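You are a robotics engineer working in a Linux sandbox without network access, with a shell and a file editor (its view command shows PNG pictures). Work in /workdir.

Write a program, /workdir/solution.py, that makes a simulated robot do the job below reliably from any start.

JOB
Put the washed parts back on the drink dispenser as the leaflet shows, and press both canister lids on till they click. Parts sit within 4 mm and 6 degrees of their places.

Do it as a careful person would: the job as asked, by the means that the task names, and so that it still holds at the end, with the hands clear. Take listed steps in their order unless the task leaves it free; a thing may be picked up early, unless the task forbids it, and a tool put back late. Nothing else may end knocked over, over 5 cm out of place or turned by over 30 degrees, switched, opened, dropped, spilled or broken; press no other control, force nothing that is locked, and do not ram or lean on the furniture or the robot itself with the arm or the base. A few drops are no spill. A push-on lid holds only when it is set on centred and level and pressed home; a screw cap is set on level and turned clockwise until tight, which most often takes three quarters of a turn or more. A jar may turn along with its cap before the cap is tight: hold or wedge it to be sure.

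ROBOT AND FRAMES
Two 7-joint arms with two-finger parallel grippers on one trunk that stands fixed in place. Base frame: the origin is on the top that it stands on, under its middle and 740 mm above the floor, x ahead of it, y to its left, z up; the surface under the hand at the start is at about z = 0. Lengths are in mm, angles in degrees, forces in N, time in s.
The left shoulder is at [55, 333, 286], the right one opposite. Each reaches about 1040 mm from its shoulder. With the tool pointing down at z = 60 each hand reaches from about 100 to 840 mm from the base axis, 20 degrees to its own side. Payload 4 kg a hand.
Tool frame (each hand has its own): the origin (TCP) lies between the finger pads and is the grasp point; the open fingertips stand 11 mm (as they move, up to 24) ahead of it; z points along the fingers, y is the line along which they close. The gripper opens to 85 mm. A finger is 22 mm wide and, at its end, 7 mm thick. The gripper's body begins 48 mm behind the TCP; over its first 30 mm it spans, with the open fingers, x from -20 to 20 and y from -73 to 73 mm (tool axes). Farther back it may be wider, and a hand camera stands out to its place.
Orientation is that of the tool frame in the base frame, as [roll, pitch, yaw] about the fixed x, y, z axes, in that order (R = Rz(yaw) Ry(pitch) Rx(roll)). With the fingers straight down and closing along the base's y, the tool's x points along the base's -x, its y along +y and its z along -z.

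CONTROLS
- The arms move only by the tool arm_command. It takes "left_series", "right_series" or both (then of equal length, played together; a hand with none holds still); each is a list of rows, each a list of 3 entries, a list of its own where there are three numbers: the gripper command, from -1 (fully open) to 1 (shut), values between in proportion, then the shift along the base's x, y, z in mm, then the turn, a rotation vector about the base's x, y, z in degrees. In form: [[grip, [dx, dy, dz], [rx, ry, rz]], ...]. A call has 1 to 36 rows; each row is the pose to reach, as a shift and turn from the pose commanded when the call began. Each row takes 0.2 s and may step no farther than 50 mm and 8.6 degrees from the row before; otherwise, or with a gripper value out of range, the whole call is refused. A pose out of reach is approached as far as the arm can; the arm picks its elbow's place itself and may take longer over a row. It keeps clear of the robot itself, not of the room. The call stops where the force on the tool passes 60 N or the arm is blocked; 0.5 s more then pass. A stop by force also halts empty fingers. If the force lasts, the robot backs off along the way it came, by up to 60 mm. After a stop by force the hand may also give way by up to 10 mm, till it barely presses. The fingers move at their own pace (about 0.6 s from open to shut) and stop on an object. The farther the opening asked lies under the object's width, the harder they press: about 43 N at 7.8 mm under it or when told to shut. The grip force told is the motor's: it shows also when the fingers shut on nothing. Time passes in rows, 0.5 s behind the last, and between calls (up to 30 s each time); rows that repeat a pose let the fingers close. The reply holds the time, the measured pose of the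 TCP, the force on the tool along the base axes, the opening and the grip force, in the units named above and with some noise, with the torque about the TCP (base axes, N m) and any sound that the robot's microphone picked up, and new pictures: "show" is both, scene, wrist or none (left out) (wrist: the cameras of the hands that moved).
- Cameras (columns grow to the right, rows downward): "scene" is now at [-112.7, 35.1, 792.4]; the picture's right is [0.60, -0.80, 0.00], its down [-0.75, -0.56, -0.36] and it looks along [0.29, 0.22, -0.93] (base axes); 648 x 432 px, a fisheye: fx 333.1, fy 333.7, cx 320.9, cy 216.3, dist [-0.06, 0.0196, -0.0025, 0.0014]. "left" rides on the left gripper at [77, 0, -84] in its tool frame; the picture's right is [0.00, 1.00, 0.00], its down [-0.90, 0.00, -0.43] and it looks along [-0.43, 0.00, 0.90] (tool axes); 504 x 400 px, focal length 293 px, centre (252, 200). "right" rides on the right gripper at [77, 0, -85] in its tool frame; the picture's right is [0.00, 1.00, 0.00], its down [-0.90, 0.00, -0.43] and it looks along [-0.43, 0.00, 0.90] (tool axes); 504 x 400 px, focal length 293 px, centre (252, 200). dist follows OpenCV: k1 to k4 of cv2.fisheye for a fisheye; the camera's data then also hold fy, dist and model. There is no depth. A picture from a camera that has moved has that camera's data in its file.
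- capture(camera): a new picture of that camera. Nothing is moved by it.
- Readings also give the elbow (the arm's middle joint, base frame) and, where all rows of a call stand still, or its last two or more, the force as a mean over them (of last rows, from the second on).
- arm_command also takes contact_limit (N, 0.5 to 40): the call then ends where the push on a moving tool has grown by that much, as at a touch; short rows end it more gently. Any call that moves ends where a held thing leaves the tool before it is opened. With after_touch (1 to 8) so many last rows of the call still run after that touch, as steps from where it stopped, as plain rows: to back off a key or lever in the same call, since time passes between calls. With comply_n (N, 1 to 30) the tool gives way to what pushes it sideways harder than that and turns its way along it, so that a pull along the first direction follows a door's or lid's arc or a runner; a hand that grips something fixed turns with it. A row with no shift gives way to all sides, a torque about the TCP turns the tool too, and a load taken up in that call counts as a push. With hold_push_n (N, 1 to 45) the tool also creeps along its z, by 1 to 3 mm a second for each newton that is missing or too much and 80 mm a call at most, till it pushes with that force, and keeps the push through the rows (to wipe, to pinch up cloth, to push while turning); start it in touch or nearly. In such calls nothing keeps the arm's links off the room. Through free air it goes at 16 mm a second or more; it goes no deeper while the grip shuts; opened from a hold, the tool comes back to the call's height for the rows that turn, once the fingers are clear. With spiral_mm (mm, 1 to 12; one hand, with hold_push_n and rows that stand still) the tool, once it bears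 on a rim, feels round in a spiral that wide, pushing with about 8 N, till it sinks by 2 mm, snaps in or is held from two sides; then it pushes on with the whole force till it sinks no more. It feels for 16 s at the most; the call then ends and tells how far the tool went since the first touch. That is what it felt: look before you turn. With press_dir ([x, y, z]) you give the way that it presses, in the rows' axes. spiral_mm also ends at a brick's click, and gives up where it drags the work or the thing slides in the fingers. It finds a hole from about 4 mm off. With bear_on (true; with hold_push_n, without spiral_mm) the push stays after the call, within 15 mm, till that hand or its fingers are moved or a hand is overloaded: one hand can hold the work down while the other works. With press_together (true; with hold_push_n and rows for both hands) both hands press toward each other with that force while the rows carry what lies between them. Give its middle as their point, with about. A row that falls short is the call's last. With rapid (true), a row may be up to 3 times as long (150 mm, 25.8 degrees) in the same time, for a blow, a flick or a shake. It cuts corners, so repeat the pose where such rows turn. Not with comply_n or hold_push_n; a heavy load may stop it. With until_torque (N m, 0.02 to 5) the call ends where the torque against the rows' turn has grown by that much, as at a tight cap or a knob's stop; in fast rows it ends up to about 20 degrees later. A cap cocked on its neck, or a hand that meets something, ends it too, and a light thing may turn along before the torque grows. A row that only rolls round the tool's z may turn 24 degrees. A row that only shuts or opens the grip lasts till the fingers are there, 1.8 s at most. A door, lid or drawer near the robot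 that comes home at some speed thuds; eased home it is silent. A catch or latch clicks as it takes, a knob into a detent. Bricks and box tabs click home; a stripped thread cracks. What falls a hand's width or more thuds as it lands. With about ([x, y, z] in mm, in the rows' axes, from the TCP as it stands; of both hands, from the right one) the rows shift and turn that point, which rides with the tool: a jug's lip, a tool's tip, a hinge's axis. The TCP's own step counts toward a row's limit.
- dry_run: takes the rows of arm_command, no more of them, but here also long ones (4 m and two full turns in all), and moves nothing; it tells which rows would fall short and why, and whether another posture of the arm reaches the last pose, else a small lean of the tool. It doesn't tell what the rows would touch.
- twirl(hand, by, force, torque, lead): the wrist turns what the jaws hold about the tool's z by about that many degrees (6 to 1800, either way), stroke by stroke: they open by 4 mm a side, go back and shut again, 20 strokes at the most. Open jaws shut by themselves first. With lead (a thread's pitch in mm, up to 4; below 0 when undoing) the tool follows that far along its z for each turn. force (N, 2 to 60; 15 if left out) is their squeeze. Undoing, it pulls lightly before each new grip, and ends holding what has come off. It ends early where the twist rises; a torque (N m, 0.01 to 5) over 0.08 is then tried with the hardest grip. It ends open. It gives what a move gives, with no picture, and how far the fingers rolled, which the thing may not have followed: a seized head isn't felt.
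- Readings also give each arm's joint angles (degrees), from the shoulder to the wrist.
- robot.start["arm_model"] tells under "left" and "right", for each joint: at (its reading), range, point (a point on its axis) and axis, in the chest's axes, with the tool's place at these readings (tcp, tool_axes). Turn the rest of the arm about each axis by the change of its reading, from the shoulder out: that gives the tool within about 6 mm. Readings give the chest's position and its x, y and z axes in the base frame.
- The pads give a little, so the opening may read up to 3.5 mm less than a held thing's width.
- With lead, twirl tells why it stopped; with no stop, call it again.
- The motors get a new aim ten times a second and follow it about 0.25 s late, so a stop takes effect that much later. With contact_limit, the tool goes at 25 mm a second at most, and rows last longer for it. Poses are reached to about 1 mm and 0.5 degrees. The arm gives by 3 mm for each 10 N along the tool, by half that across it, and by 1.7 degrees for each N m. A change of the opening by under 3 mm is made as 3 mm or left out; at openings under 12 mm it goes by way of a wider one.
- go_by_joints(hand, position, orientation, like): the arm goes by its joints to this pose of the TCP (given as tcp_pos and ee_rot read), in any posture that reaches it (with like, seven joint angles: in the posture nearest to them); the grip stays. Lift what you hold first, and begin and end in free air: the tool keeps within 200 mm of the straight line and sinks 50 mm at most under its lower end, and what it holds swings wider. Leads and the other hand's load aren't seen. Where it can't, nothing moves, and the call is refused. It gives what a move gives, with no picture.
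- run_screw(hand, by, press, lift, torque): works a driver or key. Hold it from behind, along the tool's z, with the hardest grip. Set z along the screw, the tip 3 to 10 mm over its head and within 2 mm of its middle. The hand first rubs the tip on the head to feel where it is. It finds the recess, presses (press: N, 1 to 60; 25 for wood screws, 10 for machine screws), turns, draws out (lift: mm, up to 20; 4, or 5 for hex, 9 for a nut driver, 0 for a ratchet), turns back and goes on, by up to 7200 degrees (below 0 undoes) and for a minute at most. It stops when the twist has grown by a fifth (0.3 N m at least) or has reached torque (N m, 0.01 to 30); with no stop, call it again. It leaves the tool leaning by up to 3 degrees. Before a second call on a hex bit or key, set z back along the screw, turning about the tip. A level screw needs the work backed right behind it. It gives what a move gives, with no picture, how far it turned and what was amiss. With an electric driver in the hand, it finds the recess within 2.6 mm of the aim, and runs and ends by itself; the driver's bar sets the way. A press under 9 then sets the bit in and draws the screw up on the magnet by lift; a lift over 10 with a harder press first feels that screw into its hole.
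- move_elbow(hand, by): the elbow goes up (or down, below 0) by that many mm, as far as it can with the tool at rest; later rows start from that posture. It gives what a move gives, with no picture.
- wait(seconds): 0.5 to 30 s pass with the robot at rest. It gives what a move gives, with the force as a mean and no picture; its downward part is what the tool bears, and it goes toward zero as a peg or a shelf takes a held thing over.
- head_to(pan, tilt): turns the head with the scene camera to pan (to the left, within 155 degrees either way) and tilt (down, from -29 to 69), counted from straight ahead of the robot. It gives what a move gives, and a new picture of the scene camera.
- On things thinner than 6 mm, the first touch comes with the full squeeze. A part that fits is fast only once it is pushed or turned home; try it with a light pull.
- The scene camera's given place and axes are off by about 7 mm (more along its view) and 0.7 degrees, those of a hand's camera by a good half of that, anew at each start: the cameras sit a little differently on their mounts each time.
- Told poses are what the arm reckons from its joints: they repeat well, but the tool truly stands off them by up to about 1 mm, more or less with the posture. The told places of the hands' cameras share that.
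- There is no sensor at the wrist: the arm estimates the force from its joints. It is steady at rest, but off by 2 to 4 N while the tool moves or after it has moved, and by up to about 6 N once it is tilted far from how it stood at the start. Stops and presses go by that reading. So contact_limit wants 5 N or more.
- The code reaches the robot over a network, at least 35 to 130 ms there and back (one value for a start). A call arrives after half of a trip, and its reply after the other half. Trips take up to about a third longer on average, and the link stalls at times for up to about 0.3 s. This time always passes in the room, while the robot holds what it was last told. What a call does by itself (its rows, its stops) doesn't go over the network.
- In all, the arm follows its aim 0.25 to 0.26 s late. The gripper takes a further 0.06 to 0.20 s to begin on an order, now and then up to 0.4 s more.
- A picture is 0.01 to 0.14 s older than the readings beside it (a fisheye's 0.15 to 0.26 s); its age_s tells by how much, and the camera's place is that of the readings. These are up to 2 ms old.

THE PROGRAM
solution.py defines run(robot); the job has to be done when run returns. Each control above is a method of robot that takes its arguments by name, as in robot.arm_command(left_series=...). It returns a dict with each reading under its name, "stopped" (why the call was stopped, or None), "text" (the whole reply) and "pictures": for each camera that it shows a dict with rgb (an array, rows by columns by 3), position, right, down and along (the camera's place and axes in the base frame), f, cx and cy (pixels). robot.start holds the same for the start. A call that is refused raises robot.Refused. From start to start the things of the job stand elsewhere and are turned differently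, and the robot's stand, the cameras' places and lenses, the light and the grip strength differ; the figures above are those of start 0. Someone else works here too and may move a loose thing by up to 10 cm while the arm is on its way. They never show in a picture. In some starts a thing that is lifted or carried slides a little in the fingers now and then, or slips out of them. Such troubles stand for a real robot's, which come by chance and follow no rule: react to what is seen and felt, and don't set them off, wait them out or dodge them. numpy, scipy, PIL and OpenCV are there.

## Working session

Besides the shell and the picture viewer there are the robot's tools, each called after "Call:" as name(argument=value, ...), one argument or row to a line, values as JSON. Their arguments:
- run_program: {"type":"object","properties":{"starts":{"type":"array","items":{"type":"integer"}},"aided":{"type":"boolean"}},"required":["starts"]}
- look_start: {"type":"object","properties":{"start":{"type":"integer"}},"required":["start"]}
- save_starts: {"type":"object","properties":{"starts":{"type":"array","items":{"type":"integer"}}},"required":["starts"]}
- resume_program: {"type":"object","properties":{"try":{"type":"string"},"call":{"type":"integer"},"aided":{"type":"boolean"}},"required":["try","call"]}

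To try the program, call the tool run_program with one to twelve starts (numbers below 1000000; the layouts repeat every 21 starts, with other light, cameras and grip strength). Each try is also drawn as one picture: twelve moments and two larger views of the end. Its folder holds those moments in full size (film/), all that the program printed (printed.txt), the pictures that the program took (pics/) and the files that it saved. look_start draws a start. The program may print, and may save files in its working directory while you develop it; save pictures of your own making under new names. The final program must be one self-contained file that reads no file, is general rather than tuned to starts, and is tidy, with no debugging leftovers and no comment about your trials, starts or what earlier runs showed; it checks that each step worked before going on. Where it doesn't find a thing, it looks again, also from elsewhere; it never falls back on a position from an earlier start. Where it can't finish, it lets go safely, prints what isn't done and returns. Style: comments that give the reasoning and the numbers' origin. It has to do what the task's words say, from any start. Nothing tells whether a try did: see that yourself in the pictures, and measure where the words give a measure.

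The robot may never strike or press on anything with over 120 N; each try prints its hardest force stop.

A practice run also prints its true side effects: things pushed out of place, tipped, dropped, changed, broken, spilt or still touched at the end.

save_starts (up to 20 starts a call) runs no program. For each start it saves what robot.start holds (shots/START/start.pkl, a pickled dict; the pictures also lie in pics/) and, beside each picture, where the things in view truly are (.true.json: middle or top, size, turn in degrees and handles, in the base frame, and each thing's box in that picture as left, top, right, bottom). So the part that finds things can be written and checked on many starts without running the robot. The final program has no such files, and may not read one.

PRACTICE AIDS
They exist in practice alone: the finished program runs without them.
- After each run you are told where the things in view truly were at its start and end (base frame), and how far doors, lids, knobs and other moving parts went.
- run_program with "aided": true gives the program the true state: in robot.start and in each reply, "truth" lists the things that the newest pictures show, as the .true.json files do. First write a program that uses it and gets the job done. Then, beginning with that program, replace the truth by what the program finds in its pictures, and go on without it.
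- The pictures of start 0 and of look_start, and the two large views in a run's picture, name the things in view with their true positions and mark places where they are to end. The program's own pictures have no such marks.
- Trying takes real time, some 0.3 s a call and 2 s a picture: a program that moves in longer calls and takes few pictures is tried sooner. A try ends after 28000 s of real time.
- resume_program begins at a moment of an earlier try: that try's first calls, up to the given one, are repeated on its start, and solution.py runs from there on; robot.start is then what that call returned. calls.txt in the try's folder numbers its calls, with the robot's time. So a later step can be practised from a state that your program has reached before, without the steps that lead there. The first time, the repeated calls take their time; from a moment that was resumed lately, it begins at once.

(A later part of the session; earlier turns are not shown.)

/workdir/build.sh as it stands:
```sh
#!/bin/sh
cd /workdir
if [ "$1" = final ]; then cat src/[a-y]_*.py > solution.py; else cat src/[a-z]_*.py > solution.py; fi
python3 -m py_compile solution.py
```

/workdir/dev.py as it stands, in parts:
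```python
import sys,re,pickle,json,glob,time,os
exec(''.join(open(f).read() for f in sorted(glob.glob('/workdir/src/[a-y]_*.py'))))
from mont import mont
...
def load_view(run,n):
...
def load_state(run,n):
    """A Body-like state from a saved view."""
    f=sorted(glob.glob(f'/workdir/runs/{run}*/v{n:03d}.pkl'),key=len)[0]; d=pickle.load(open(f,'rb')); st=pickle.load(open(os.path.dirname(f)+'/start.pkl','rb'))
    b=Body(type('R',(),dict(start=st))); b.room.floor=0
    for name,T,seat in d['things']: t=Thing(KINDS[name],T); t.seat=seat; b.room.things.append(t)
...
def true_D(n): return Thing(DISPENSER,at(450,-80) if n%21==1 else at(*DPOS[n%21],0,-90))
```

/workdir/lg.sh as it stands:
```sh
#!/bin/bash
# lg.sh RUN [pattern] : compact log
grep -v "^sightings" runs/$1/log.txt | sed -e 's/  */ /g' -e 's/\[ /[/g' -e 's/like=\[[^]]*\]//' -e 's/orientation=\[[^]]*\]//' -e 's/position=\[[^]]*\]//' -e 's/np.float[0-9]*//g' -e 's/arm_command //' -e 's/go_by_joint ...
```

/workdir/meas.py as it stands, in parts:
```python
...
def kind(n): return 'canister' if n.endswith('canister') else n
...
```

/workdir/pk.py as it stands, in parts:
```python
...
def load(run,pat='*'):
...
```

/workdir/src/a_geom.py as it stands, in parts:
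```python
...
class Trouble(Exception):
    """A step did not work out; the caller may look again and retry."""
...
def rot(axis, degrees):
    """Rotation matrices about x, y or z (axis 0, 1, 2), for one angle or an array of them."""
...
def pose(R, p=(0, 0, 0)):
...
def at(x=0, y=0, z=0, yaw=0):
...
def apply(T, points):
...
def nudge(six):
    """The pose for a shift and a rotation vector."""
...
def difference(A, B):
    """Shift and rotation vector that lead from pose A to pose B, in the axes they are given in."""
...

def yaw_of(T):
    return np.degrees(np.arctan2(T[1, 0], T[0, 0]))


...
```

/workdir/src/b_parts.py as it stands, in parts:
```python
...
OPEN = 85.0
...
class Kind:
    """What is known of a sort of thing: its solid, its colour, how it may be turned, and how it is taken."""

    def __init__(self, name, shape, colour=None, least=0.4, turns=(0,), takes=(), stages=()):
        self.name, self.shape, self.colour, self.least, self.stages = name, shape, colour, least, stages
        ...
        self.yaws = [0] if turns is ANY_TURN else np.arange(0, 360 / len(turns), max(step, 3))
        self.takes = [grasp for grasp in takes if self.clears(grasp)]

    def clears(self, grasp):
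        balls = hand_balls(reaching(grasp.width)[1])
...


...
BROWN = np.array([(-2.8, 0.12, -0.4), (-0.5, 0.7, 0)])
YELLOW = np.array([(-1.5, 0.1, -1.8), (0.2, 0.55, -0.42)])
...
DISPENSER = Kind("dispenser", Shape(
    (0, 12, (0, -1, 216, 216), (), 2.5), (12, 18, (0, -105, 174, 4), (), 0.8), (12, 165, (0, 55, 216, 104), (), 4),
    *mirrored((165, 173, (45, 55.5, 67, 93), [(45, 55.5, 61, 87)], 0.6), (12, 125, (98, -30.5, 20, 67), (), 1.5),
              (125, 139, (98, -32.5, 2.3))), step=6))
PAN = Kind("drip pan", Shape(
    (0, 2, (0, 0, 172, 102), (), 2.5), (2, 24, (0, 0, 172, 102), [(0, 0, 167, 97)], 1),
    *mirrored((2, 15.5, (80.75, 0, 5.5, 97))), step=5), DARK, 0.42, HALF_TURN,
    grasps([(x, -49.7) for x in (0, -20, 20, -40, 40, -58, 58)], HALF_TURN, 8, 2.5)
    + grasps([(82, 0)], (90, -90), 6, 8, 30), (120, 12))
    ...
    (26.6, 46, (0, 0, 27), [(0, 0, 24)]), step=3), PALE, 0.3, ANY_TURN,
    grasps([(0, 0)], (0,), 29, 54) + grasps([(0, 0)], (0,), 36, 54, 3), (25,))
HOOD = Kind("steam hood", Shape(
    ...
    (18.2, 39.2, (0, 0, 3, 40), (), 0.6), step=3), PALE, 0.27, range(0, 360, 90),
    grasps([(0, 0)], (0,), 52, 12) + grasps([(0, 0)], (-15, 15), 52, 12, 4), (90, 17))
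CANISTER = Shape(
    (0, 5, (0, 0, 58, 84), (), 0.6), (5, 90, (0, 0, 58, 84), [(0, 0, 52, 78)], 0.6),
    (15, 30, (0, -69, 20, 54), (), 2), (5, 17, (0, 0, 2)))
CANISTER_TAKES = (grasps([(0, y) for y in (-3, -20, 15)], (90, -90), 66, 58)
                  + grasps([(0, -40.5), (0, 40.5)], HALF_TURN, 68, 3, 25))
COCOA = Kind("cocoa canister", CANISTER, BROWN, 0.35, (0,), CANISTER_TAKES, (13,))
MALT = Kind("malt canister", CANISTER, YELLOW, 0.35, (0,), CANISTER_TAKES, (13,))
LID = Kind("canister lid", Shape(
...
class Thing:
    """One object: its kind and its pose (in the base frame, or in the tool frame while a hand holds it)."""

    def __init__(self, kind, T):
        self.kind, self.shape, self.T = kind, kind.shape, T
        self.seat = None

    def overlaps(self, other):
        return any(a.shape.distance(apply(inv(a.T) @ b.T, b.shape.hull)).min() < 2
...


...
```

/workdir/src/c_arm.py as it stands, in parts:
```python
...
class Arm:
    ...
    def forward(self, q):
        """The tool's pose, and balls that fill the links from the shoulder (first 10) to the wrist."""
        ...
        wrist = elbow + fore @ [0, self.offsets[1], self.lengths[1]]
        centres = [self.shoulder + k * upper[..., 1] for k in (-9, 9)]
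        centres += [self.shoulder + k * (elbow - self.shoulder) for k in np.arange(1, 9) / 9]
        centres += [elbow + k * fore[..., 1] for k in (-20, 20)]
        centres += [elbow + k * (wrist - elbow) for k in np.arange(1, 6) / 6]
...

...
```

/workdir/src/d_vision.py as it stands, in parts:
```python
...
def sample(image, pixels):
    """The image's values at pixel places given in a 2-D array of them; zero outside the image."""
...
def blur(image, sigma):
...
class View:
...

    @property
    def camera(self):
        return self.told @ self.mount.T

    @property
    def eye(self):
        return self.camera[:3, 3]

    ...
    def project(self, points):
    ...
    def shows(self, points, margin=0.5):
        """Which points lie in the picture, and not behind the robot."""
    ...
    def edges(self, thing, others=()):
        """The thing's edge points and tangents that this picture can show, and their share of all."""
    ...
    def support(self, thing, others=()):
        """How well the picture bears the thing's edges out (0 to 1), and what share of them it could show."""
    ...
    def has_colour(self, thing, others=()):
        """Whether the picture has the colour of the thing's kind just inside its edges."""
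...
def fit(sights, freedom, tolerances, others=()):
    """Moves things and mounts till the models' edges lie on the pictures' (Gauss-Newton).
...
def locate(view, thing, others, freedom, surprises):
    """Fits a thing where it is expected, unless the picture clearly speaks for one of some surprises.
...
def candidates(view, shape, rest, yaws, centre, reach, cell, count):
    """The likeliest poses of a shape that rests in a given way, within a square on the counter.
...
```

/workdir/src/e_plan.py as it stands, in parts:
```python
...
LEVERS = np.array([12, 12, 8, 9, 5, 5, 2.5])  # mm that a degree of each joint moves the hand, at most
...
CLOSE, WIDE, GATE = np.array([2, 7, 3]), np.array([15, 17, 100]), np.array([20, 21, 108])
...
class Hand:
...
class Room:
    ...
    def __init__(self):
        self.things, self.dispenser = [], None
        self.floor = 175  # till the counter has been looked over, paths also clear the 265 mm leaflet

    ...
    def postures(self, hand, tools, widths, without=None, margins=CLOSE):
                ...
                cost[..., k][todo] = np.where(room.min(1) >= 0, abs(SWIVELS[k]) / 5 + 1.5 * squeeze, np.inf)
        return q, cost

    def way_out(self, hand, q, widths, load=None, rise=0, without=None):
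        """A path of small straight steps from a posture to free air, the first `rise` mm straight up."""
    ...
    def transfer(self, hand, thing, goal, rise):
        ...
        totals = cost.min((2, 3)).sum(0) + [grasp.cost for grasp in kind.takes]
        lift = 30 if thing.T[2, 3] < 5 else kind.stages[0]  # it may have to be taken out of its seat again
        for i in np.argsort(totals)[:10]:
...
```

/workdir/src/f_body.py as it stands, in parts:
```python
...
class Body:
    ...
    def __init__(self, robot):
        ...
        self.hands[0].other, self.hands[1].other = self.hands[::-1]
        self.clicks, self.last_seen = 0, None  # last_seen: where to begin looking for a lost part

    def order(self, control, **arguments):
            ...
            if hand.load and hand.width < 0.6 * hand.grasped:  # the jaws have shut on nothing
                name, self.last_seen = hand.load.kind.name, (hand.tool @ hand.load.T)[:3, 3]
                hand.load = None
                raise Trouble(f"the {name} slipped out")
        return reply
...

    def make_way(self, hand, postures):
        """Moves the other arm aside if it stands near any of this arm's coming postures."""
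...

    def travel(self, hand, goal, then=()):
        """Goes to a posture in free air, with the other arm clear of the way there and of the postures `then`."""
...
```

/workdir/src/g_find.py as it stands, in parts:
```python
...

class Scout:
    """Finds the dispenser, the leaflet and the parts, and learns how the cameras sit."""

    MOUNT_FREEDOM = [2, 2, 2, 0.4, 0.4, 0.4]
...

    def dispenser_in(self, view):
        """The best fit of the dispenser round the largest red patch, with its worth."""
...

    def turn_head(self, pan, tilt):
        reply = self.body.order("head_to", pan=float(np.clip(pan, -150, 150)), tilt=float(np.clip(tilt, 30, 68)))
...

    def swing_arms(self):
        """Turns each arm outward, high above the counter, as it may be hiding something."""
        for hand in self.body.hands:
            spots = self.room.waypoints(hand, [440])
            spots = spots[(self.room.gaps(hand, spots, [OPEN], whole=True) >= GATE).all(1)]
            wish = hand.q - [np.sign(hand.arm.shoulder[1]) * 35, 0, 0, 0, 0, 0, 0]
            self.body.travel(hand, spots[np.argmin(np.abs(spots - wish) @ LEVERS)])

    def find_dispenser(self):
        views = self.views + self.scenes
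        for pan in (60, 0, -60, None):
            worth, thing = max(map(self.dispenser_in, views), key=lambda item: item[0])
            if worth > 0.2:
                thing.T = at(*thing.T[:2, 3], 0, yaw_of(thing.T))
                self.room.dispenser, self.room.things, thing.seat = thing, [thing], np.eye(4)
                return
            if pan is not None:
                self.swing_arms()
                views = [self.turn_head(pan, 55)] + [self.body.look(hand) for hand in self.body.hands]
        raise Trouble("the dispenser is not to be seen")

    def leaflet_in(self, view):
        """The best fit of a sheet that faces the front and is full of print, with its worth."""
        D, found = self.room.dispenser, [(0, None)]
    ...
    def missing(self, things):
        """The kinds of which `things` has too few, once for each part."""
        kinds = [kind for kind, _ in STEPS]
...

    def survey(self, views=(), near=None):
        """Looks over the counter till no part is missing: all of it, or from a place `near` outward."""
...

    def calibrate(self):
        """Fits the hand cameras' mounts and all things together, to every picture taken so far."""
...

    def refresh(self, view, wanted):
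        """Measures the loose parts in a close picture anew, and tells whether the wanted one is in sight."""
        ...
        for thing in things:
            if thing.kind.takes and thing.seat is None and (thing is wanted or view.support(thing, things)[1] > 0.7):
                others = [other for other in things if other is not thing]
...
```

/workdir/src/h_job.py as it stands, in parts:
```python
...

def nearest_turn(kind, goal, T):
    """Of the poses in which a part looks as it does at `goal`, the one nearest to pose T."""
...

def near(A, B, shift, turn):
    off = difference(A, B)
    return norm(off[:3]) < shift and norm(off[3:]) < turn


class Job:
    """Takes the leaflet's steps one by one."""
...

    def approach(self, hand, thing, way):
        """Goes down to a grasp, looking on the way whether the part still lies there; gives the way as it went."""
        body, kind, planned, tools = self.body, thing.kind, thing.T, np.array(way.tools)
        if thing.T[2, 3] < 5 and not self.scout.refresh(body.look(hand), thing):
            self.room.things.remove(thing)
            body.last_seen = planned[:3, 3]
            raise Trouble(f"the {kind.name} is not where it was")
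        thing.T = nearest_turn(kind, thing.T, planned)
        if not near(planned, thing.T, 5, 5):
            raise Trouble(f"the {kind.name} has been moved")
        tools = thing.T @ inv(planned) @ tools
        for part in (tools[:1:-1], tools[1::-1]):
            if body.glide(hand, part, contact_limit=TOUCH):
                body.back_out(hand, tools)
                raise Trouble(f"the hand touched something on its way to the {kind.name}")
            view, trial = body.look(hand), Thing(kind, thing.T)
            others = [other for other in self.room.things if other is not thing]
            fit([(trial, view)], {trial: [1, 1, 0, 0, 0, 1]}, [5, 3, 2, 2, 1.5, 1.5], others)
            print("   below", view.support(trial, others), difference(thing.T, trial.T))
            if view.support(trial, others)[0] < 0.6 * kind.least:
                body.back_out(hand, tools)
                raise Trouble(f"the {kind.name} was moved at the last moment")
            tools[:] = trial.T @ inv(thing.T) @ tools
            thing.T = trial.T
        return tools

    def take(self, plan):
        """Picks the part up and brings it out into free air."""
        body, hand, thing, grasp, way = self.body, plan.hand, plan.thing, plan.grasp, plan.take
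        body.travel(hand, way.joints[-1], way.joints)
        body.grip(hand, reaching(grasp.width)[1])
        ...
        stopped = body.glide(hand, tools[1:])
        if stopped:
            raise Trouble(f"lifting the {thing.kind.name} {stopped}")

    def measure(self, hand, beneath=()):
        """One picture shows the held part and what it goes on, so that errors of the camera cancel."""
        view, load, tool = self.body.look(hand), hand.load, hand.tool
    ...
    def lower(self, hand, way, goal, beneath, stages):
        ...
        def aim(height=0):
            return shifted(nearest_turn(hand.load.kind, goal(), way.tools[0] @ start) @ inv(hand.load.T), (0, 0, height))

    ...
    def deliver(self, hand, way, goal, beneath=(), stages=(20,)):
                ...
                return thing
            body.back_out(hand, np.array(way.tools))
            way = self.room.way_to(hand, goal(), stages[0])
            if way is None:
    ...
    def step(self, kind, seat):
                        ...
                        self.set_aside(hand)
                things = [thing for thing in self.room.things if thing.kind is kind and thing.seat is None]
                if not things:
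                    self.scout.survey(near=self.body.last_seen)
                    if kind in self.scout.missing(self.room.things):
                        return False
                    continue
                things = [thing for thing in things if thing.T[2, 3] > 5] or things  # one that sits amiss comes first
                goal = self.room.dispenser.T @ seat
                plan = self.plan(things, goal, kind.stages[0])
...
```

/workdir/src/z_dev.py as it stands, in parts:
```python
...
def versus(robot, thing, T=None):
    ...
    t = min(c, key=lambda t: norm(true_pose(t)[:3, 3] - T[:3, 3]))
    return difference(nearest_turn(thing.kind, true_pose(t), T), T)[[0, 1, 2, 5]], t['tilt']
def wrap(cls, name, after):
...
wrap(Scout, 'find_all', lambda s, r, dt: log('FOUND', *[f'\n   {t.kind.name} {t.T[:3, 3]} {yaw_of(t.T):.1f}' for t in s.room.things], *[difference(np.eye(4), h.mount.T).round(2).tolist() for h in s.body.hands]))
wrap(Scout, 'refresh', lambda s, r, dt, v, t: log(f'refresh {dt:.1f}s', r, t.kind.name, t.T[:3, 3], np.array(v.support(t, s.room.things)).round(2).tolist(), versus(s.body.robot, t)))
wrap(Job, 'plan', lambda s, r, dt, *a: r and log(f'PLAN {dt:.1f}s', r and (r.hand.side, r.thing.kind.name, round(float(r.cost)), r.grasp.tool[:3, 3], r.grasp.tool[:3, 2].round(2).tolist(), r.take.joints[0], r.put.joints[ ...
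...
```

```bash
cd /workdir; python3 - <<'E'
def sub(f,a,b,n=1):
    s=open(f).read(); assert s.count(a)>=1,(f,a); open(f,'w').write(s.replace(a,b) if n==0 else s.replace(a,b,n))
def cut(f,a,b,new):
    s=open(f).read(); i=s.index(a); j=s.index(b,i); open(f,'w').write(s[:i]+new+s[j:])
# ---- geometry helpers move up
s=open('src/h_job.py').read(); i=s.index('def nearest_turn'); j=s.index('class Job')
open('src/h_job.py','w').write(s[:i]+s[j:])
sub('src/a_geom.py','def yaw_of(T):','''def near(A, B, shift, turn):
    off = difference(A, B)
    return norm(off[:3]) < shift and norm(off[3:]) < turn


def yaw_of(T):''')
sub('src/b_parts.py','''    def clears(self, grasp):''','''    def nearest_turn(self, goal, T):
        """Of the poses in which the part looks as it does at `goal`, the one nearest to pose T."""
        return min(goal @ self.turns, key=lambda turned: norm(difference(T, turned)[3:]))

    def clears(self, grasp):''')
sub('src/h_job.py','nearest_turn(kind, ','kind.nearest_turn(',0)
sub('src/h_job.py','nearest_turn(hand.load.kind, ','hand.load.kind.nearest_turn(',0)
sub('src/z_dev.py','nearest_turn(thing.kind, ','thing.kind.nearest_turn(',0)
# ---- shoulder, snags
sub('src/c_arm.py','for k in (-9, 9)]','for k in (-20, 20)]')
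sub('src/e_plan.py','''        self.floor = 175''','''        self.snags = []  # hands and tool poses that could not be reached, though the models saw no reason
        self.floor = 175''')
sub('src/e_plan.py','''        return q, cost

    def way_out''','''        for snagged, T in self.snags:
            alike = (norm(tools[..., :3, 3] - T[:3, 3], axis=-1) < 15) & ((tools * T)[..., :3, :3].sum((-1, -2)) > 2.98)
            cost[alike & (snagged is hand)] += 40
        return q, cost

    def way_out''')
sub('src/e_plan.py','''lift = 30 if thing.T[2, 3] < 5 else kind.stages[0]  # it may have to be taken out of its seat again''','''lift = 30 if thing.loose else max(30, kind.stages[0])  # it may have to be taken out of its seat again''')
sub('src/b_parts.py','''    def overlaps(self, other):''','''    @property
    def loose(self):
        """Whether it stands upright on the counter."""
        return self.T[2, 3] < 1 and self.T[2, 2] > 0.9999

    def overlaps(self, other):''')
f='src/f_body.py'
sub(f,'''            if stopped:
                return stopped
        return None

    def grip''','''            if stopped:
                return stopped
        return None if near(hand.tool, tools[-1], 4, 3) else "fell short"

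    def grip''')
sub(f,'''        self.clicks, self.last_seen = 0, None  # last_seen: where to begin looking for a lost part''','''        self.clicks, self.lost = 0, None  # lost: a part that has gone, with the pose that it last had''')
sub(f,'''                name, self.last_seen = hand.load.kind.name, (hand.tool @ hand.load.T)[:3, 3]
                hand.load = None
                raise Trouble(f"the {name} slipped out")''','''                self.lost, hand.load = Thing(hand.load.kind, hand.tool @ hand.load.T), None
                raise Trouble(f"the {self.lost.kind.name} slipped out")''')
cut(f,'    def make_way(self','    def travel(self','''    def make_way(self, hand, postures, room=25):
        """Moves the other arm aside if it stands near any of this arm's postures; tells whether that is done."""
        other = hand.other
        centres, radii = hand.balls(postures, [OPEN])
        fine = np.c_[centres.reshape(-1, 3), np.tile(radii, len(postures))]
        coarse = fine[fine[:, 3] > 20] + [0, 0, 0, 20]  # the large balls, grown to cover the small ones
        if hand.load:
            coarse = np.r_[coarse, np.c_[hand.arm.forward(postures)[0][:, :3, 3], np.full(len(postures), 120)]]

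        def gaps(q):
            """Its shoulder cannot leave, but it can turn its narrow side; so there half of the gap will do."""
            centres, radii = other.balls(q)
            return np.minimum(ball_gaps(centres[:, 5:], radii[5:], coarse),
                              2 * ball_gaps(centres[:, :5], radii[:5], fine))

        if gaps(other.q[None])[0] > room:
            return True
        self.rise(other)
        spots = self.room.waypoints(other)
        spots = spots[(spots[:, 0] < 50) & (gaps(spots) > min(gaps(spots).max() - 4, 25))]  # not past the head's post
        spots = spots[(self.room.gaps(other, spots, [other.width], other.load) >= GATE).all(1)]
        for spot in spots[np.argsort(np.abs(spots - other.q) @ LEVERS - 100 * gaps(spots))][:8]:
            path = self.room.route(other, spot, whole=True)
            if path is not None:
                self.follow(other, path)
                return True
        return False

''')
E
grep -n "def travel" -A14 src/f_body.py
```

```text
116:    def travel(self, hand, goal, then=()):
117-        """Goes to a posture in free air, with the other arm clear of the way there and of the postures `then`."""
118-        self.rise(hand)
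119-        path = self.room.route(hand, goal, whole=False)
120-        if path is None:
121-            raise Trouble(f"the {hand.side} arm finds no way")
122-        self.make_way(hand, np.concatenate([sweep(a, b, 90) for a, b in zip([hand.q, *path], path)]
123-                                           + [[q] for q in then[::3]]))
124-        self.follow(hand, path)
125-
126-
```

```bash
cd /workdir; cat > edit.py <<'E'
def sub(f,a,b,n=1):
    f='/workdir/src/'+f+'.py' if '/' not in f and not f.endswith('.py') else f
    s=open(f).read(); assert s.count(a)>=1,(f,a); open(f,'w').write(s.replace(a,b) if n==0 else s.replace(a,b,n))
def cut(f,a,b,new):
    f='/workdir/src/'+f+'.py' if '/' not in f and not f.endswith('.py') else f
    s=open(f).read(); i=s.index(a); j=s.index(b,i) if b else len(s); open(f,'w').write(s[:i]+new+s[j:])
E
python3 - <<'E'
from edit import *
cut('f_body','    def make_way(self',None,'''    def parking(self, hand, inward):
        """Postures in free air, with the shoulder turned toward the other arm by `inward` degrees at most."""
        spots = self.room.waypoints(hand)
        return spots[(spots[:, 0] < inward) & (self.room.gaps(hand, spots, [hand.width], hand.load) >= GATE).all(1)]

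    def park(self, hand, spots, worth=0):
        """Goes to a near and worthy one of some postures, past the other arm as it stands; tells whether it did."""
        self.rise(hand)
        for spot in spots[np.argsort(np.abs(spots - hand.q) @ LEVERS - worth)][:8]:
            path = self.room.route(hand, spot, whole=True)
            if path is not None:
                self.follow(hand, path)
                return True
        return False

    def make_way(self, hand, postures):
        """Moves the other arm aside if it stands near any of this arm's postures; tells whether it is clear now."""
        other = hand.other
        centres, radii = hand.balls(postures, [OPEN])
        fine = np.c_[centres.reshape(-1, 3), np.tile(radii, len(postures))]
        coarse = fine[fine[:, 3] > 20] + [0, 0, 0, 20]  # the large balls, grown to cover the small ones
        if hand.load:
            coarse = np.r_[coarse, np.c_[hand.arm.forward(postures)[0][:, :3, 3], np.full(len(postures), 120)]]

        def gaps(q):
            """Its shoulder cannot leave, but it can turn its narrow side; so there half of the gap will do."""
            centres, radii = other.balls(q)
            return np.minimum(ball_gaps(centres[:, 5:], radii[5:], coarse),
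                              2 * ball_gaps(centres[:, :5], radii[:5], fine))

        if gaps(other.q[None])[0] > 25:
            return True
        spots = self.parking(other, 50)  # farther in stands the head's post
        room = gaps(spots)
        enough = min(room.max(initial=0) - 4, 25)
        return gaps(other.q[None])[0] > enough or self.park(other, spots[room > enough], 100 * room[room > enough])

    def travel(self, hand, goal, then=()):
        """Goes to a posture in free air, with the other arm clear of the way there and of the postures `then`."""
        self.rise(hand)
        for _ in range(2):
            path = self.room.route(hand, goal, whole=False)
            if path is not None:
                postures = [sweep(a, b, 90) for a, b in zip([hand.q, *path], path)] + [[q] for q in then[::3]]
                if self.make_way(hand, np.concatenate(postures)):
                    return self.follow(hand, path)
            self.park(hand, self.parking(hand, 5))  # it may be this arm that hems the other one in
        raise Trouble(f"the {hand.side} arm finds no way")


''')
f='g_find'
cut(f,'    def dispenser_in(self','    def turn_head','''    def dispenser_guesses(self, view):
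        """Likely poses of the dispenser round the largest red patch; its tower looks alike from both sides."""
        red, green, blue = np.moveaxis(view.colour, -1, 0)
        reddish = (red - green > 0.3) & (np.abs(green - blue) < (red - green) / 2)
        ticks = np.arange(-1100.0, 1101, 20)
        grid = np.stack(np.meshgrid(ticks, ticks, [120], indexing="ij"), -1)[:, :, 0]
        patch = cv2.blur(sample(reddish.astype(np.float32), view.project(grid)) * view.shows(grid), (9, 9))
        if patch.max() < 0.2:
            return []
        centre = grid[np.unravel_index(patch.argmax(), patch.shape)][:2]
        return [T @ flip for _, T in candidates(view, DISPENSER.shape, np.eye(4), range(0, 360, 6), centre, 140, 5, 2)
                for flip in (np.eye(4), at(0, 110, 0, 180))]

    def dispenser_in(self, view, guess):
        """How much a picture speaks for the dispenser near a pose, and its best fit there."""
        if view.support(Thing(DISPENSER, guess))[1] < 0.1:
            return 0, guess
        _, T = candidates(view, DISPENSER.shape, np.eye(4), yaw_of(guess) + np.arange(-4, 5, 2), guess[:2, 3], 28, 4, 1)[0]
        thing = Thing(DISPENSER, T)
        fit([(thing, view)], {thing: [10, 10, 6, 1, 1, 4]}, [4, 3, 3, 2, 2, 1.5])
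        amount = len(view.edges(thing)[0]) / len(DISPENSER.shape.points)
        return (view.support(thing)[0] - 0.25) * amount, at(*thing.T[:2, 3], 0, yaw_of(thing.T))  # 0.25 is chance

''')
cut(f,'    def swing_arms','    def leaflet_in','''    def swing_arms(self):
        """Turns each arm outward, high above the counter, as it may be hiding something."""
        for hand in self.body.hands:
            spots = self.body.parking(hand, max(hand.q[0] - 25, -130))
            self.body.park(hand, spots[hand.arm.forward(spots)[0][:, 2, 3] > 400])

    def find_dispenser(self):
        views = self.views + self.scenes
        for pan in (60, 0, -60, None):
            verdicts = [[self.dispenser_in(view, guess) for view in views]
                        for guess in itertools.chain(*map(self.dispenser_guesses, views))]
            best = max(verdicts, key=lambda verdict: sum(worth for worth, _ in verdict), default=[(0, None)])
            worth, T = max(best, key=lambda item: item[0])
            if worth > 0.08:
                self.room.dispenser = Thing(DISPENSER, T, np.eye(4))
                self.room.things = [self.room.dispenser]
                return
            if pan is not None:
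                self.swing_arms()
                views = [self.turn_head(pan, 55)] + [self.body.look(hand) for hand in self.body.hands]
        raise Trouble("the dispenser is not to be seen")

''')
sub('b_parts','''    def __init__(self, kind, T):
        self.kind, self.shape, self.T = kind, kind.shape, T
        self.seat = None
''','''    def __init__(self, kind, T, seat=None):
        self.kind, self.shape, self.T = kind, kind.shape, T
        self.seat = seat  # its pose in the dispenser's frame, once it has been put there
''')
sub(f,'''        """The kinds of which `things` has too few, once for each part."""''','''        """The kinds of which `things` has too few, once for each missing part."""''')
cut(f,'    def survey(self','    def calibrate','''    def tour(self, views, centre=None):
        """Yields pictures of the counter, each with the spots it shows: of all of it, or from a centre outward."""
        D = self.room.dispenser
        spots = np.array(list(itertools.product(range(-580, 661, 40), range(-300, 341, 40), [10])), float)
        spots = apply(D.T, spots[DISPENSER.shape.distance(spots) > 30])
        feet = np.array([(0, 0, 0)] + [hand.arm.shoulder for hand in self.body.hands])
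        spots = spots[norm((spots[:, None] - feet)[..., :2], axis=2).min(1) > 90]
        want = np.ones(len(spots)) if centre is None else 0.001 + np.exp(-norm(spots[:, :2] - centre[:2], axis=1) / 60)
        outlooks, views = self.outlooks(spots), list(views)
        for _ in range(24):
            if not views:
                worth = [want[shown].sum() / (5000 + np.abs(q - hand.q) @ LEVERS) for hand, q, shown in outlooks]
                hand, q, shown = outlooks.pop(int(np.argmax(worth)))
                want[shown] *= 0.5
                try:
                    self.body.travel(hand, q)
                except Trouble:
                    continue
                self.body.grip(hand, OPEN)
                views.append(self.body.look(hand))
            view = views.pop(0)
            shown = view.shows(spots, 20) & self.plain_from(view.eye, spots)
            want[shown] *= 0.2
            yield view, spots[shown]

    def survey(self, views=()):
        """Looks over the counter till no part is missing; faint sightings count only after many pictures."""
        D, known, sightings, seen, surest = self.room.dispenser, list(self.room.things), [], [], 0
        tiles = apply(D.T, np.array(list(itertools.product(range(-500, 601, 180), range(-250, 301, 180), [10]))))
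        wanted = self.missing(known)
        for view, spots in self.tour(views):
            seen.append(view)
            worth, T = self.dispenser_in(view, D.T) if len(known) == 1 else (0, None)
            if worth > max(surest, 0.06):  # a hand's camera places the dispenser better than the head's
                surest, D.T = worth, T
            centres = [tile for tile in tiles if (norm(spots - tile, axis=1) < 150).any()]
            sightings += self.sightings(view, dict.fromkeys(wanted), centres, 96, known)
            things, sure = list(known), list(known)
            for worth, thing in sorted(sightings, key=lambda item: -item[0]):
                if thing.kind in self.missing(things) and not any(map(thing.overlaps, things)):
                    things.append(thing)
                    sure += [thing] * int(worth > 3 - 0.2 * len(seen))
            self.room.things, wanted = things, self.missing(sure)
            if not wanted:
                break
        return seen

    def fallen_in(self, views, lost):
        """The best fit, to two or more pictures, of a part that fell: it may lean on something or lie on its side."""
        kind, things, found = lost.kind, self.room.things, [(0, None)]
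        over = DISPENSER.shape.distance(apply(inv(self.room.dispenser.T), lost.T[:3, 3] * [1, 1, 0]))[0] < 40
        for view, level, rest in itertools.product(views[-2:], (0, 28, 133, 165)[:4 if over else 2], kind.rests):
            yaws = kind.yaws if rest is kind.rests[0] else range(0, 360, 8)
            for score, T in candidates(view, kind.shape, at(z=level) @ rest, yaws, lost.T[:2, 3], 150, 3, 3):
                thing = Thing(kind, T)
                if score < 0.08 or view.support(thing, things)[1] < 0.4:
                    continue
                locate(view, thing, things, [3] * 6, [(T @ LEANS, [3] * 6, 0)])
                seeing = [other for other in views if other.support(thing, things)[1] > 0.4]
                fit([(thing, other) for other in seeing], {thing: [6] * 6}, [6, 4, 3, 2, 1.5, 1.5], things)
                twins = [other for other in things if other.kind is kind and norm((other.T - thing.T)[:3, 3]) < 20]
                if len(seeing) > 1 and not twins and apply(thing.T, kind.shape.hull)[:, 2].min() > -4:
                    supports = np.array([other.support(thing, things) for other in seeing])
                    if supports[:, 1].min() > 0.3 and view.has_colour(thing, things):
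                        found.append((np.average(supports[:, 0], weights=supports[:, 1]) - kind.least, thing))
        return max(found, key=lambda item: item[0])

    def recover(self, lost):
        """Looks for a part that fell or was moved, from the place where it last was outward."""
        views, found = [], [(0, None)]
        for view, _ in self.tour([], lost.T[:3, 3]):
            views.append(view)
            self.refresh(view)
            if len(views) > 1:
                found.append(self.fallen_in(views, lost))
            worth, thing = max(found, key=lambda item: item[0])
            if worth > 0.16 - 0.03 * len(views) and thing:
                if thing.T[2, 3] < 3 and thing.T[2, 2] > 0.9995:
                    thing.T = at(*thing.T[:2, 3], 0, yaw_of(thing.T))
                self.room.things.append(thing)
                return
            if len(views) == 5:
                break
        self.survey()

''')
sub(f,'def refresh(self, view, wanted):','def refresh(self, view, wanted=None):')
sub(f,'if thing.kind.takes and thing.seat is None and (thing','if thing.kind.takes and thing.loose and (thing')
sub(f,'''

class Scout:''','''
LEANS = nudge([(x, y, z, a, b, 0) for x in range(-6, 7, 3) for y in range(-6, 7, 3) for z in range(-12, 13, 4)
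               for a in range(-20, 21, 5) for b in range(-20, 21, 5)])  # how a fallen part may lie off the level


class Scout:''')
f='b_parts'
sub(f,'''turns=(0,), takes=(), stages=()):''','''turns=(0,), takes=(), stages=(), sides=()):''')
sub(f,'''        self.takes = [grasp''','''        # The ways in which it may come to rest after a fall: upright, or on one of some sides.
        self.rests = [pose(R, (0, 0, -(shape.points @ R[2]).min())) for R in (np.eye(3), *sides)]
        self.takes = [grasp''')
sub(f,'''36, 54, 3), (25,))''','''36, 54, 3), (25,), [rot(0, 90)])''')
sub(f,'''52, 12, 4), (90, 17))''','''52, 12, 4), (90, 17),
    [rot(0, 100.5) @ rot(2, 45)])''')
sub(f,'''COCOA = Kind("cocoa canister", CANISTER, BROWN, 0.35, (0,), CANISTER_TAKES, (13,))
MALT = Kind("malt canister", CANISTER, YELLOW, 0.35, (0,), CANISTER_TAKES, (13,))''','''COCOA, MALT = (Kind(name, CANISTER, colour, 0.35, (0,), CANISTER_TAKES, (13,), [rot(1, 90), rot(1, -90), rot(0, -90)])
               for name, colour in (("cocoa canister", BROWN), ("malt canister", YELLOW)))''')
f='h_job'
sub(f,'''        if thing.T[2, 3] < 5 and not self.scout.refresh(body.look(hand), thing):
            self.room.things.remove(thing)
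            body.last_seen = planned[:3, 3]
''','''        if thing.loose and not self.scout.refresh(body.look(hand), thing):
            self.room.things.remove(thing)
            body.lost = thing
''')
sub(f,'''            if body.glide(hand, part, contact_limit=TOUCH):
                body.back_out(hand, tools)
                raise Trouble(f"the hand touched something on its way to the {kind.name}")''','''            if body.glide(hand, part, contact_limit=TOUCH):
                self.room.snags.append((hand, tools[0]))
                body.back_out(hand, tools)
                raise Trouble(f"the hand did not get down to the {kind.name}")''')
sub(f,'''{trial: [1, 1, 0, 0, 0, 1]}, [5, 3, 2, 2, 1.5, 1.5], others)''','''{trial: [1, 1, 0, 0, 0, 1] if thing.loose else [1] * 6}, [5, 3, 2, 2, 1.5, 1.5], others)''')
sub(f,'''                body.back_out(hand, tools)
                raise Trouble(f"the {kind.name} was moved at the last moment")''','''                body.back_out(hand, tools)
                if not thing.loose:
                    self.room.things.remove(thing)
                    body.lost = thing
                raise Trouble(f"the {kind.name} was moved at the last moment")''')
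sub(f,'''            body.back_out(hand, np.array(way.tools))
''','''            self.room.snags.append((hand, way.tools[0]))
            body.back_out(hand, np.array(way.tools))
''')
sub(f,'''                things = [thing for thing in self.room.things if thing.kind is kind and thing.seat is None]
                if not things:
                    self.scout.survey(near=self.body.last_seen)
                    if kind in self.scout.missing(self.room.things):
                        return False
                    continue
                things = [thing for thing in things if thing.T[2, 3] > 5] or things  # one that sits amiss comes first
''','''                if self.body.lost:
                    lost, self.body.lost = self.body.lost, None
                    self.scout.recover(lost)
                things = [thing for thing in self.room.things if thing.kind is kind and thing.seat is None]
                if not things:
                    self.scout.survey()
                    if kind in self.scout.missing(self.room.things):
                        return False
                    continue
                things = [thing for thing in things if not thing.loose] or things  # one that lies amiss comes first
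''')
E
cat >> src/z_dev.py <<'E'
wrap(Scout, 'fallen_in', lambda s, r, dt, *a: log(f'fallen {dt:.1f}s', round(float(r[0]), 2), r[1] and (r[1].T[:3, 3], r[1].T[:3, 2].round(2).tolist(), versus(s.body.robot, r[1]))))
E
sed -i "s/wrap(Scout, 'refresh', lambda s, r, dt, v, t: log/wrap(Scout, 'refresh', lambda s, r, dt, v, t=None: t and log/" src/z_dev.py
./build.sh; cat > /tmp/t19.py <<'E'
__import__('sys').path.insert(0,'/workdir')
from dev import *
for d in sorted(os.listdir('shots'),key=int):
    st=pickle.load(open(f'shots/{d}/start.pkl','rb'))
    b=Body(type('R',(),dict(start=st))); s=Scout(b); D=true_D(int(d)); t0=time.time()
    try: s.find_dispenser(); t=b.room.dispenser; print(d,f'e {norm(t.T[:2,3]-D.T[:2,3]):.0f} {difference(D.T,t.T)[5]:.0f} {time.time()-t0:.0f}s',end=' | ')
    except Exception as e: print(d,repr(e)[:60],end=' | ')
E
python3 /tmp/t19.py | grep -v trials; cat > /tmp/t20.py <<'E'
__import__('sys').path.insert(0,'/workdir')
from dev import *
import dev
dev.print=lambda *a,**k:None
vs=[load_view('018_start4',n) for n in (27,28,29)]
b=load_state('018_start4',27); s=Scout(b)
for k in (2,3):
    t0=time.time(); w,t=s.fallen_in(vs[:k],Thing(PAN,at(250,208,100))); sys.stdout.write(f'{w} {t.T.round(2)} {yaw_of(t.T)} {time.time()-t0}\n')
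E
python3 /tmp/t20.py
```

```text
0 e 3 0 2s | 1 e 3 0 4s | 2 e 0 0 4s | 3 e 2 0 2s | 4 e 3 -0 2s | 5 e 21 0 3s | 6 e 1 -0 3s | 7 e 3 -0 1s | 8 e 2 0 2s | 9 e 7 0 3s | 10 e 3 -0 3s | 11 e 4 -0 2s | 12 e 3 -0 1s | 13 e 10 -0 2s | 14 e 5 -0 2s | 15 e 3 0 2s | 16 e 3 0 2s | 17 e 13 -0 3s | 18 e 2 0 3s | 19 e 1 0 2s | 20 e 4 -0 3s | 21 e 14 0 2s | 22 e 2 0 3s | 23 e 7 -0 2s | 24 e 2 0 2s | 25 e 1 -0 2s | 26 e 0 0 4s | 27 e 5 -1 3s | 28 e 3 0 1s | 29 e 2 -0 1s | 30 e 1 -0 3s | 31 e 2 0 3s | 32 e 3 -0 2s | 33 e 3 -0 2s | 34 e 5 -1 2s | 35 e 1 0 4s | 36 e 7 0 2s | 37 e 4 -0 2s | 38 e 0 -0 2s | 39 e 18 -1 3s | Traceback (most recent call last):
  File "/tmp/t20.py", line 6, in <module>
    b=load_state('018_start4',27); s=Scout(b)
                                     ~~~~~^^^
  File "<string>", line 1072, in __init__
  File "<string>", line 1081, in sight_pads
  File "<string>", line 450, in sample
cv2.error: OpenCV(4.12.0) /io/opencv/modules/imgproc/src/imgwarp.cpp:1703: error: (-215:Assertion failed) !_map1.empty() in function 'remap'
```

```bash
cd /workdir; python3 - <<'E'
from edit import *
sub('dev.py',"b=Body(type('R',(),dict(start=st))); b.room.floor=0","b=Body(type('R',(),dict(start=st))); b.room.floor=0; b.scout=Scout(b)")
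E
sed -i 's/s=Scout(b)/s=b.scout/' /tmp/t20.py; python3 /tmp/t20.py | grep -v trials
```

```text
0.11435251598225521 [[  1.   -0.2   0.  245.1]
 [  0.2   1.   -0.  246.3]
 [  0.    0.    1.    0.6]
 [  0.    0.    0.    1. ]] 11.590163632065002 7.2290284633636475
0.11435251598225521 [[  1.   -0.2   0.  245.1]
 [  0.2   1.   -0.  246.3]
 [  0.    0.    1.    0.6]
 [  0.    0.    0.    1. ]] 11.590163632065002 3.7265100479125977
```

```bash
cd /workdir; python3 - <<'E'
from edit import *
cut('h_job','    def approach(self','    def take(self','''    def approach(self, hand, thing, way):
        """Goes down to a grasp, looking on the way whether the part still lies there; gives the way as it went."""
        body, kind, planned = self.body, thing.kind, thing.T
        others = [other for other in self.room.things if other is not thing]
        tools, freedom = np.array(way.tools), [1, 1, 0, 0, 0, 1] if thing.loose else [2] * 6
        for leg in (slice(0), slice(None, 1, -1), slice(1, None, -1)):  # at the top, 24 mm short, at the part
            if len(tools[leg]) and body.glide(hand, tools[leg], contact_limit=TOUCH):
                self.room.snags.append((hand, tools[0]))
                body.back_out(hand, tools)
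                raise Trouble(f"the hand did not get down to the {kind.name}")
            view, top = body.look(hand), not len(tools[leg])
            if top and thing.loose:
                there = self.scout.refresh(view, thing)
                thing.T = kind.nearest_turn(thing.T, planned)
            else:
                trial = Thing(kind, thing.T)
                fit([(trial, view)], {trial: freedom}, [5, 3, 2, 2, 1.5, 1.5], others)
                there = view.support(trial, others)[0] > 0.6 * kind.least
                print("   below", view.support(trial, others), difference(thing.T, trial.T))
                thing.T = trial.T if there else thing.T
            if not there and (top or not thing.loose):
                self.room.things.remove(thing)
                body.lost = thing
            if not (there and near(planned, thing.T, 6, 6)):
                body.back_out(hand, tools)
                raise Trouble(f"the {kind.name} is not where it was")
            tools = thing.T @ inv(planned) @ np.array(way.tools)
        return tools

''')
sub('g_find','''                if thing.T[2, 3] < 3 and thing.T[2, 2] > 0.9995:
''','''                if thing.T[2, 3] < 3 and thing.T[2, 2] > 0.999 and not any(map(thing.overlaps, self.room.things)):
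''')
E
cat >> src/z_dev.py <<'E'
DROPS = {}
_take = Job.take
def take(self, plan):
    _take(self, plan)
    how = DROPS.pop(plan.thing.kind.name, None)
    if how:
        b, h = self.body, plan.hand
        if how == 'mid':
            path = self.room.route(h, plan.put.joints[-1], whole=False)
            b.travel(h, path[0] if len(path) > 1 else (h.q + path[0]) / 2)
        if how == 'put': b.travel(h, plan.put.joints[-1])
        if how == 'tilt': b.glide(h, [h.tool @ pose(rot(1, 25))])
        log('>> FORCED DROP', how, h.tool[:3, 3])
        b.grip(h, h.grasped + 12); b.grip(h, 0)
Job.take = take
E
./build.sh
```

```text
(no output)
```

Call:
run_program(
  starts=[1,4,15,19],
  aided=true,
)

```text
start 1: the program ran to its end; ended at 759 s after 398 calls; force stops 0; side effects: none; picture: runs/021_start1/film.png
truly, at the start (base frame, mm): drip pan middle [913.0, 9.0, 12.0], turned 90.0 degrees; cup grid middle [725.0, -54.0, 11.0], turned 80.0 degrees; bowl bridge middle [605.0, -88.0, 13.0], turned 92.0 degrees; mixing funnel middle [162.0, 181.0, 23.0], turned 87.0 degrees; steam hood middle [112.0, -173.0, 10.0], turned 179.0 degrees; cocoa canister middle [280.0, -78.0, 45.0], turned -4.0 degrees; powder rotor middle [127.0, -71.0, 37.0], turned -85.0 degrees; mixing funnel middle [364.0, 126.0, 23.0], turned 106.0 degrees; steam hood middle [219.0, -318.0, 10.0], turned 150.0 degrees; malt canister middle [187.0, 37.0, 45.0], turned -179.0 degrees; powder rotor middle [-108.0, -225.0, 37.0], turned -166.0 degrees; canister lid middle [658.0, -339.0, 10.0], turned -91.0 degrees; canister lid middle [804.0, -216.0, 10.0], turned 36.0 degrees; drink dispenser middle [450.0, -80.0, 87.0], turned 0.0 degrees
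truly, at the end (base frame, mm): drip pan middle [451.0, -131.0, 24.0], turned 180.0 degrees; cup grid middle [450.0, -132.0, 38.0], turned 180.0 degrees; bowl bridge middle [451.0, -112.0, 138.0], turned 0.0 degrees; mixing funnel middle [497.0, -112.0, 136.0], turned 42.0 degrees; steam hood middle [497.0, -112.0, 161.0], turned -151.0 degrees; cocoa canister middle [404.0, -53.0, 210.0], turned 0.0 degrees; powder rotor middle [404.0, -26.0, 207.0], turned -90.0 degrees; mixing funnel middle [406.0, -113.0, 136.0], turned 91.0 degrees; steam hood middle [406.0, -113.0, 161.0], turned 120.0 degrees; malt canister middle [495.0, -51.0, 210.0], turned 0.0 degrees; powder rotor middle [494.0, -25.0, 207.0], turned -1.0 degrees; canister lid middle [404.0, -26.0, 258.0], turned -180.0 degrees; canister lid middle [495.0, -24.0, 258.0], turned 179.0 degrees; drink dispenser middle [450.0, -80.0, 87.0], turned 0.0 degrees; leaflet middle [763.0, 263.0, 133.0], turned -10.0 degrees

start 4: the program ran to its end; ended at 785 s after 439 calls; force stops 0; side effects: none; picture: runs/021_start4/film.png
truly, at the start (base frame, mm): drip pan middle [250.0, 208.0, 12.0], turned 5.0 degrees; cup grid middle [298.0, 337.0, 11.0], turned -4.0 degrees; bowl bridge middle [259.0, 442.0, 13.0], turned -4.0 degrees; mixing funnel middle [317.0, 1074.0, 23.0], turned 105.0 degrees; steam hood middle [509.0, 914.0, 10.0], turned 147.0 degrees; cocoa canister middle [63.0, 835.0, 45.0], turned -156.0 degrees; powder rotor middle [234.0, 811.0, 37.0], turned -20.0 degrees; mixing funnel middle [267.0, 983.0, 23.0], turned -132.0 degrees; steam hood middle [485.0, 706.0, 10.0], turned 41.0 degrees; malt canister middle [37.0, 620.0, 45.0], turned 30.0 degrees; powder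 rotor middle [124.0, 1123.0, 37.0], turned 156.0 degrees; canister lid middle [234.0, 89.0, 10.0], turned -93.0 degrees; canister lid middle [183.0, -26.0, 10.0], turned -80.0 degrees; tiffin lid middle [315.0, -48.0, 10.0], turned -90.0 degrees; leaflet middle [516.0, 374.0, 133.0], turned -91.0 degrees; medium tiffin tin middle [213.0, -145.0, 24.0], turned -90.0 degrees
truly, at the end (base frame, mm): drip pan middle [220.0, 599.0, 24.0], turned 90.0 degrees; cup grid middle [219.0, 600.0, 38.0], turned 90.0 degrees; bowl bridge middle [237.0, 601.0, 138.0], turned 90.0 degrees; mixing funnel middle [237.0, 556.0, 136.0], turned 152.0 degrees; steam hood middle [237.0, 556.0, 161.0], turned 132.0 degrees; cocoa canister middle [297.0, 646.0, 210.0], turned -90.0 degrees; mixing funnel middle [237.0, 647.0, 136.0], turned -163.0 degrees; steam hood middle [237.0, 647.0, 161.0], turned 116.0 degrees; malt canister middle [297.0, 555.0, 210.0], turned -90.0 degrees; canister lid middle [324.0, 555.0, 258.0], turned 90.0 degrees; canister lid middle [324.0, 646.0, 258.0], turned 90.0 degrees; drink dispenser middle [270.0, 600.0, 87.0], turned -90.0 degrees; leaflet middle [516.0, 374.0, 133.0], turned -91.0 degrees

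start 15: the program ran to its end; ended at 701 s after 376 calls; force stops 0; side effects: none; picture: runs/021_start15/film.png
truly, at the start (base frame, mm): drip pan middle [447.0, 86.0, 12.0], turned -92.0 degrees; cup grid middle [293.0, 178.0, 11.0], turned 0.0 degrees; bowl bridge middle [342.0, 285.0, 13.0], turned 4.0 degrees; mixing funnel middle [172.0, 624.0, 23.0], turned -4.0 degrees; steam hood middle [140.0, 480.0, 10.0], turned -133.0 degrees; cocoa canister middle [511.0, 714.0, 45.0], turned -87.0 degrees; powder rotor middle [111.0, 809.0, 37.0], turned -144.0 degrees; mixing funnel middle [457.0, 974.0, 23.0], turned 19.0 degrees; steam hood middle [285.0, 984.0, 10.0], turned -9.0 degrees; malt canister middle [317.0, 736.0, 45.0], turned -128.0 degrees; powder rotor middle [407.0, 613.0, 37.0], turned 138.0 degrees; canister lid middle [163.0, 97.0, 10.0], turned 7.0 degrees; canister lid middle [425.0, -88.0, 10.0], turned -100.0 degrees; leaflet middle [641.0, 67.0, 133.0], turned -97.0 degrees; drink dispenser middle [320.0, 450.0, 87.0], turned -90.0 degrees
truly, at the end (base frame, mm): drip pan middle [270.0, 451.0, 24.0], turned -90.0 degrees; cup grid middle [270.0, 452.0, 38.0], turned -90.0 degrees; bowl bridge middle [288.0, 450.0, 138.0], turned -90.0 degrees; mixing funnel middle [287.0, 494.0, 136.0], turned -79.0 degrees; steam hood middle [288.0, 405.0, 161.0], turned 153.0 degrees; cocoa canister middle [403.0, 496.0, 210.0], turned 90.0 degrees; mixing funnel middle [288.0, 405.0, 136.0], turned 64.0 degrees; steam hood middle [288.0, 495.0, 161.0], turned 6.0 degrees; malt canister middle [347.0, 406.0, 210.0], turned -90.0 degrees; canister lid middle [374.0, 406.0, 258.0], turned 90.0 degrees; canister lid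 middle [376.0, 496.0, 258.0], turned 90.0 degrees; drink dispenser middle [320.0, 450.0, 87.0], turned -90.0 degrees; leaflet middle [612.0, -600.0, 133.0], turned -90.0 degrees

start 19: the program ran to its end; ended at 787 s after 446 calls; force stops 0; side effects: none; picture: runs/021_start19/film.png
truly, at the start (base frame, mm): drip pan middle [188.0, 184.0, 12.0], turned 15.0 degrees; cup grid middle [262.0, 339.0, 11.0], turned 1.0 degrees; bowl bridge middle [112.0, 511.0, 13.0], turned 88.0 degrees; mixing funnel middle [527.0, 695.0, 23.0], turned 78.0 degrees; steam hood middle [241.0, 935.0, 10.0], turned -79.0 degrees; cocoa canister middle [533.0, 842.0, 45.0], turned 121.0 degrees; powder rotor middle [316.0, 1010.0, 37.0], turned 79.0 degrees; steam hood middle [106.0, 953.0, 10.0], turned -128.0 degrees; malt canister middle [278.0, 828.0, 45.0], turned 87.0 degrees; powder rotor middle [216.0, 738.0, 37.0], turned -92.0 degrees; canister lid middle [468.0, 271.0, 10.0], turned -102.0 degrees; canister lid middle [237.0, 2.0, 10.0], turned 124.0 degrees; tiffin lid middle [365.0, -98.0, 10.0], turned -90.0 degrees; leaflet middle [686.0, 244.0, 133.0], turned -91.0 degrees
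truly, at the end (base frame, mm): drip pan middle [270.0, 551.0, 24.0], turned -90.0 degrees; cup grid middle [269.0, 553.0, 38.0], turned 90.0 degrees; bowl bridge middle [288.0, 550.0, 138.0], turned 90.0 degrees; mixing funnel middle [289.0, 596.0, 136.0], turned 93.0 degrees; steam hood middle [288.0, 505.0, 161.0], turned -124.0 degrees; cocoa canister middle [347.0, 596.0, 210.0], turned -90.0 degrees; mixing funnel middle [288.0, 505.0, 136.0], turned 60.0 degrees; steam hood middle [289.0, 595.0, 161.0], turned -143.0 degrees; malt canister middle [348.0, 505.0, 210.0], turned -90.0 degrees; canister lid middle [375.0, 505.0, 258.0], turned 90.0 degrees; canister lid middle [374.0, 596.0, 258.0], turned -90.0 degrees; drink dispenser middle [320.0, 550.0, 87.0], turned -90.0 degrees
```

```bash
cd /workdir; for s in 1 4 15 19; do echo == $s; ./lg.sh 021_start$s "^>>|^fallen" | grep -v -E "trials|below|peck 0 0|sits|pressed" | cut -c1-150; ./lg.sh 021_start$s "^>>" | grep -E "peck" | wc -l;  ./lg.sh 021_start$s "^ #" | awk '{print $2}' | tail -1; ./lg.sh 021_start$s | grep -m1 -A1 "^PLAN" | tail -1 | cut -c1-12; done; grep -E "^sightings" runs/021_start15/log.txt | grep -o "('canister', [0-9.]*, \[5[0-9][0-9].0, [67][0-9][0-9].0\])" ; ./lg.sh 021_start15 "cocoa" | cut -c1-160
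```

```text
== 1
>> the right arm finds no way
15
837s
PLAN 0.4s ('
== 4
>> the cup grid slipped out
fallen 12.5s 0.22 ([298. , 335.3, 1.6], [-0.0, -0.01, 1.0], ([0. , 0.3, 1.6, -0.1], 0))
>> the canister lid slipped out
fallen 1.3s 0.0 None
fallen 1.3s 0.29 ([341.5, 331. , -1.1], [-0.06, 0.05, 1.0], ([-0.5, 0. , -1.1, 0.4], 0))
16
858s
 #13 81s J r
== 15
>> the cup grid is not where it was
>> the steam hood slipped out
fallen 2.0s 0.19 ([288.1, 983.6, 0.3], [-0.01, -0.08, 1.0], ([1.1, -0.4, 0.3, -5. ], 0))
>> lifting the steam hood fell short
14
758s
 #5 69s J ri
== 19
>> the drip pan could not be set down
>> the drip pan could not be set down
>> the drip pan could not be set down
17
864s
 #9 64s J ri
 cocoa canister [539.2 714.5 -0. ] 93.0 
PLAN 0.2s ('left', 'cocoa canister', 14, [0. , -3. , 85.6], [0.0, 0.0, -1.0], [-38.6, 53.3, 0. , 63.6, 0. , 63.1, 36. ], [-28.1, 9.8, 0. , 106.7, -0. , 63.5, -1
refresh 0.3s True cocoa canister [538.7 715.4 -0. ] [0.5, 1.0] ([0.8, 0. , -0. , 179.9], 0)
>> cocoa canister peck 0 0 short [0.3 -0.1 -0.3 0.1 -0. -0.1]
```

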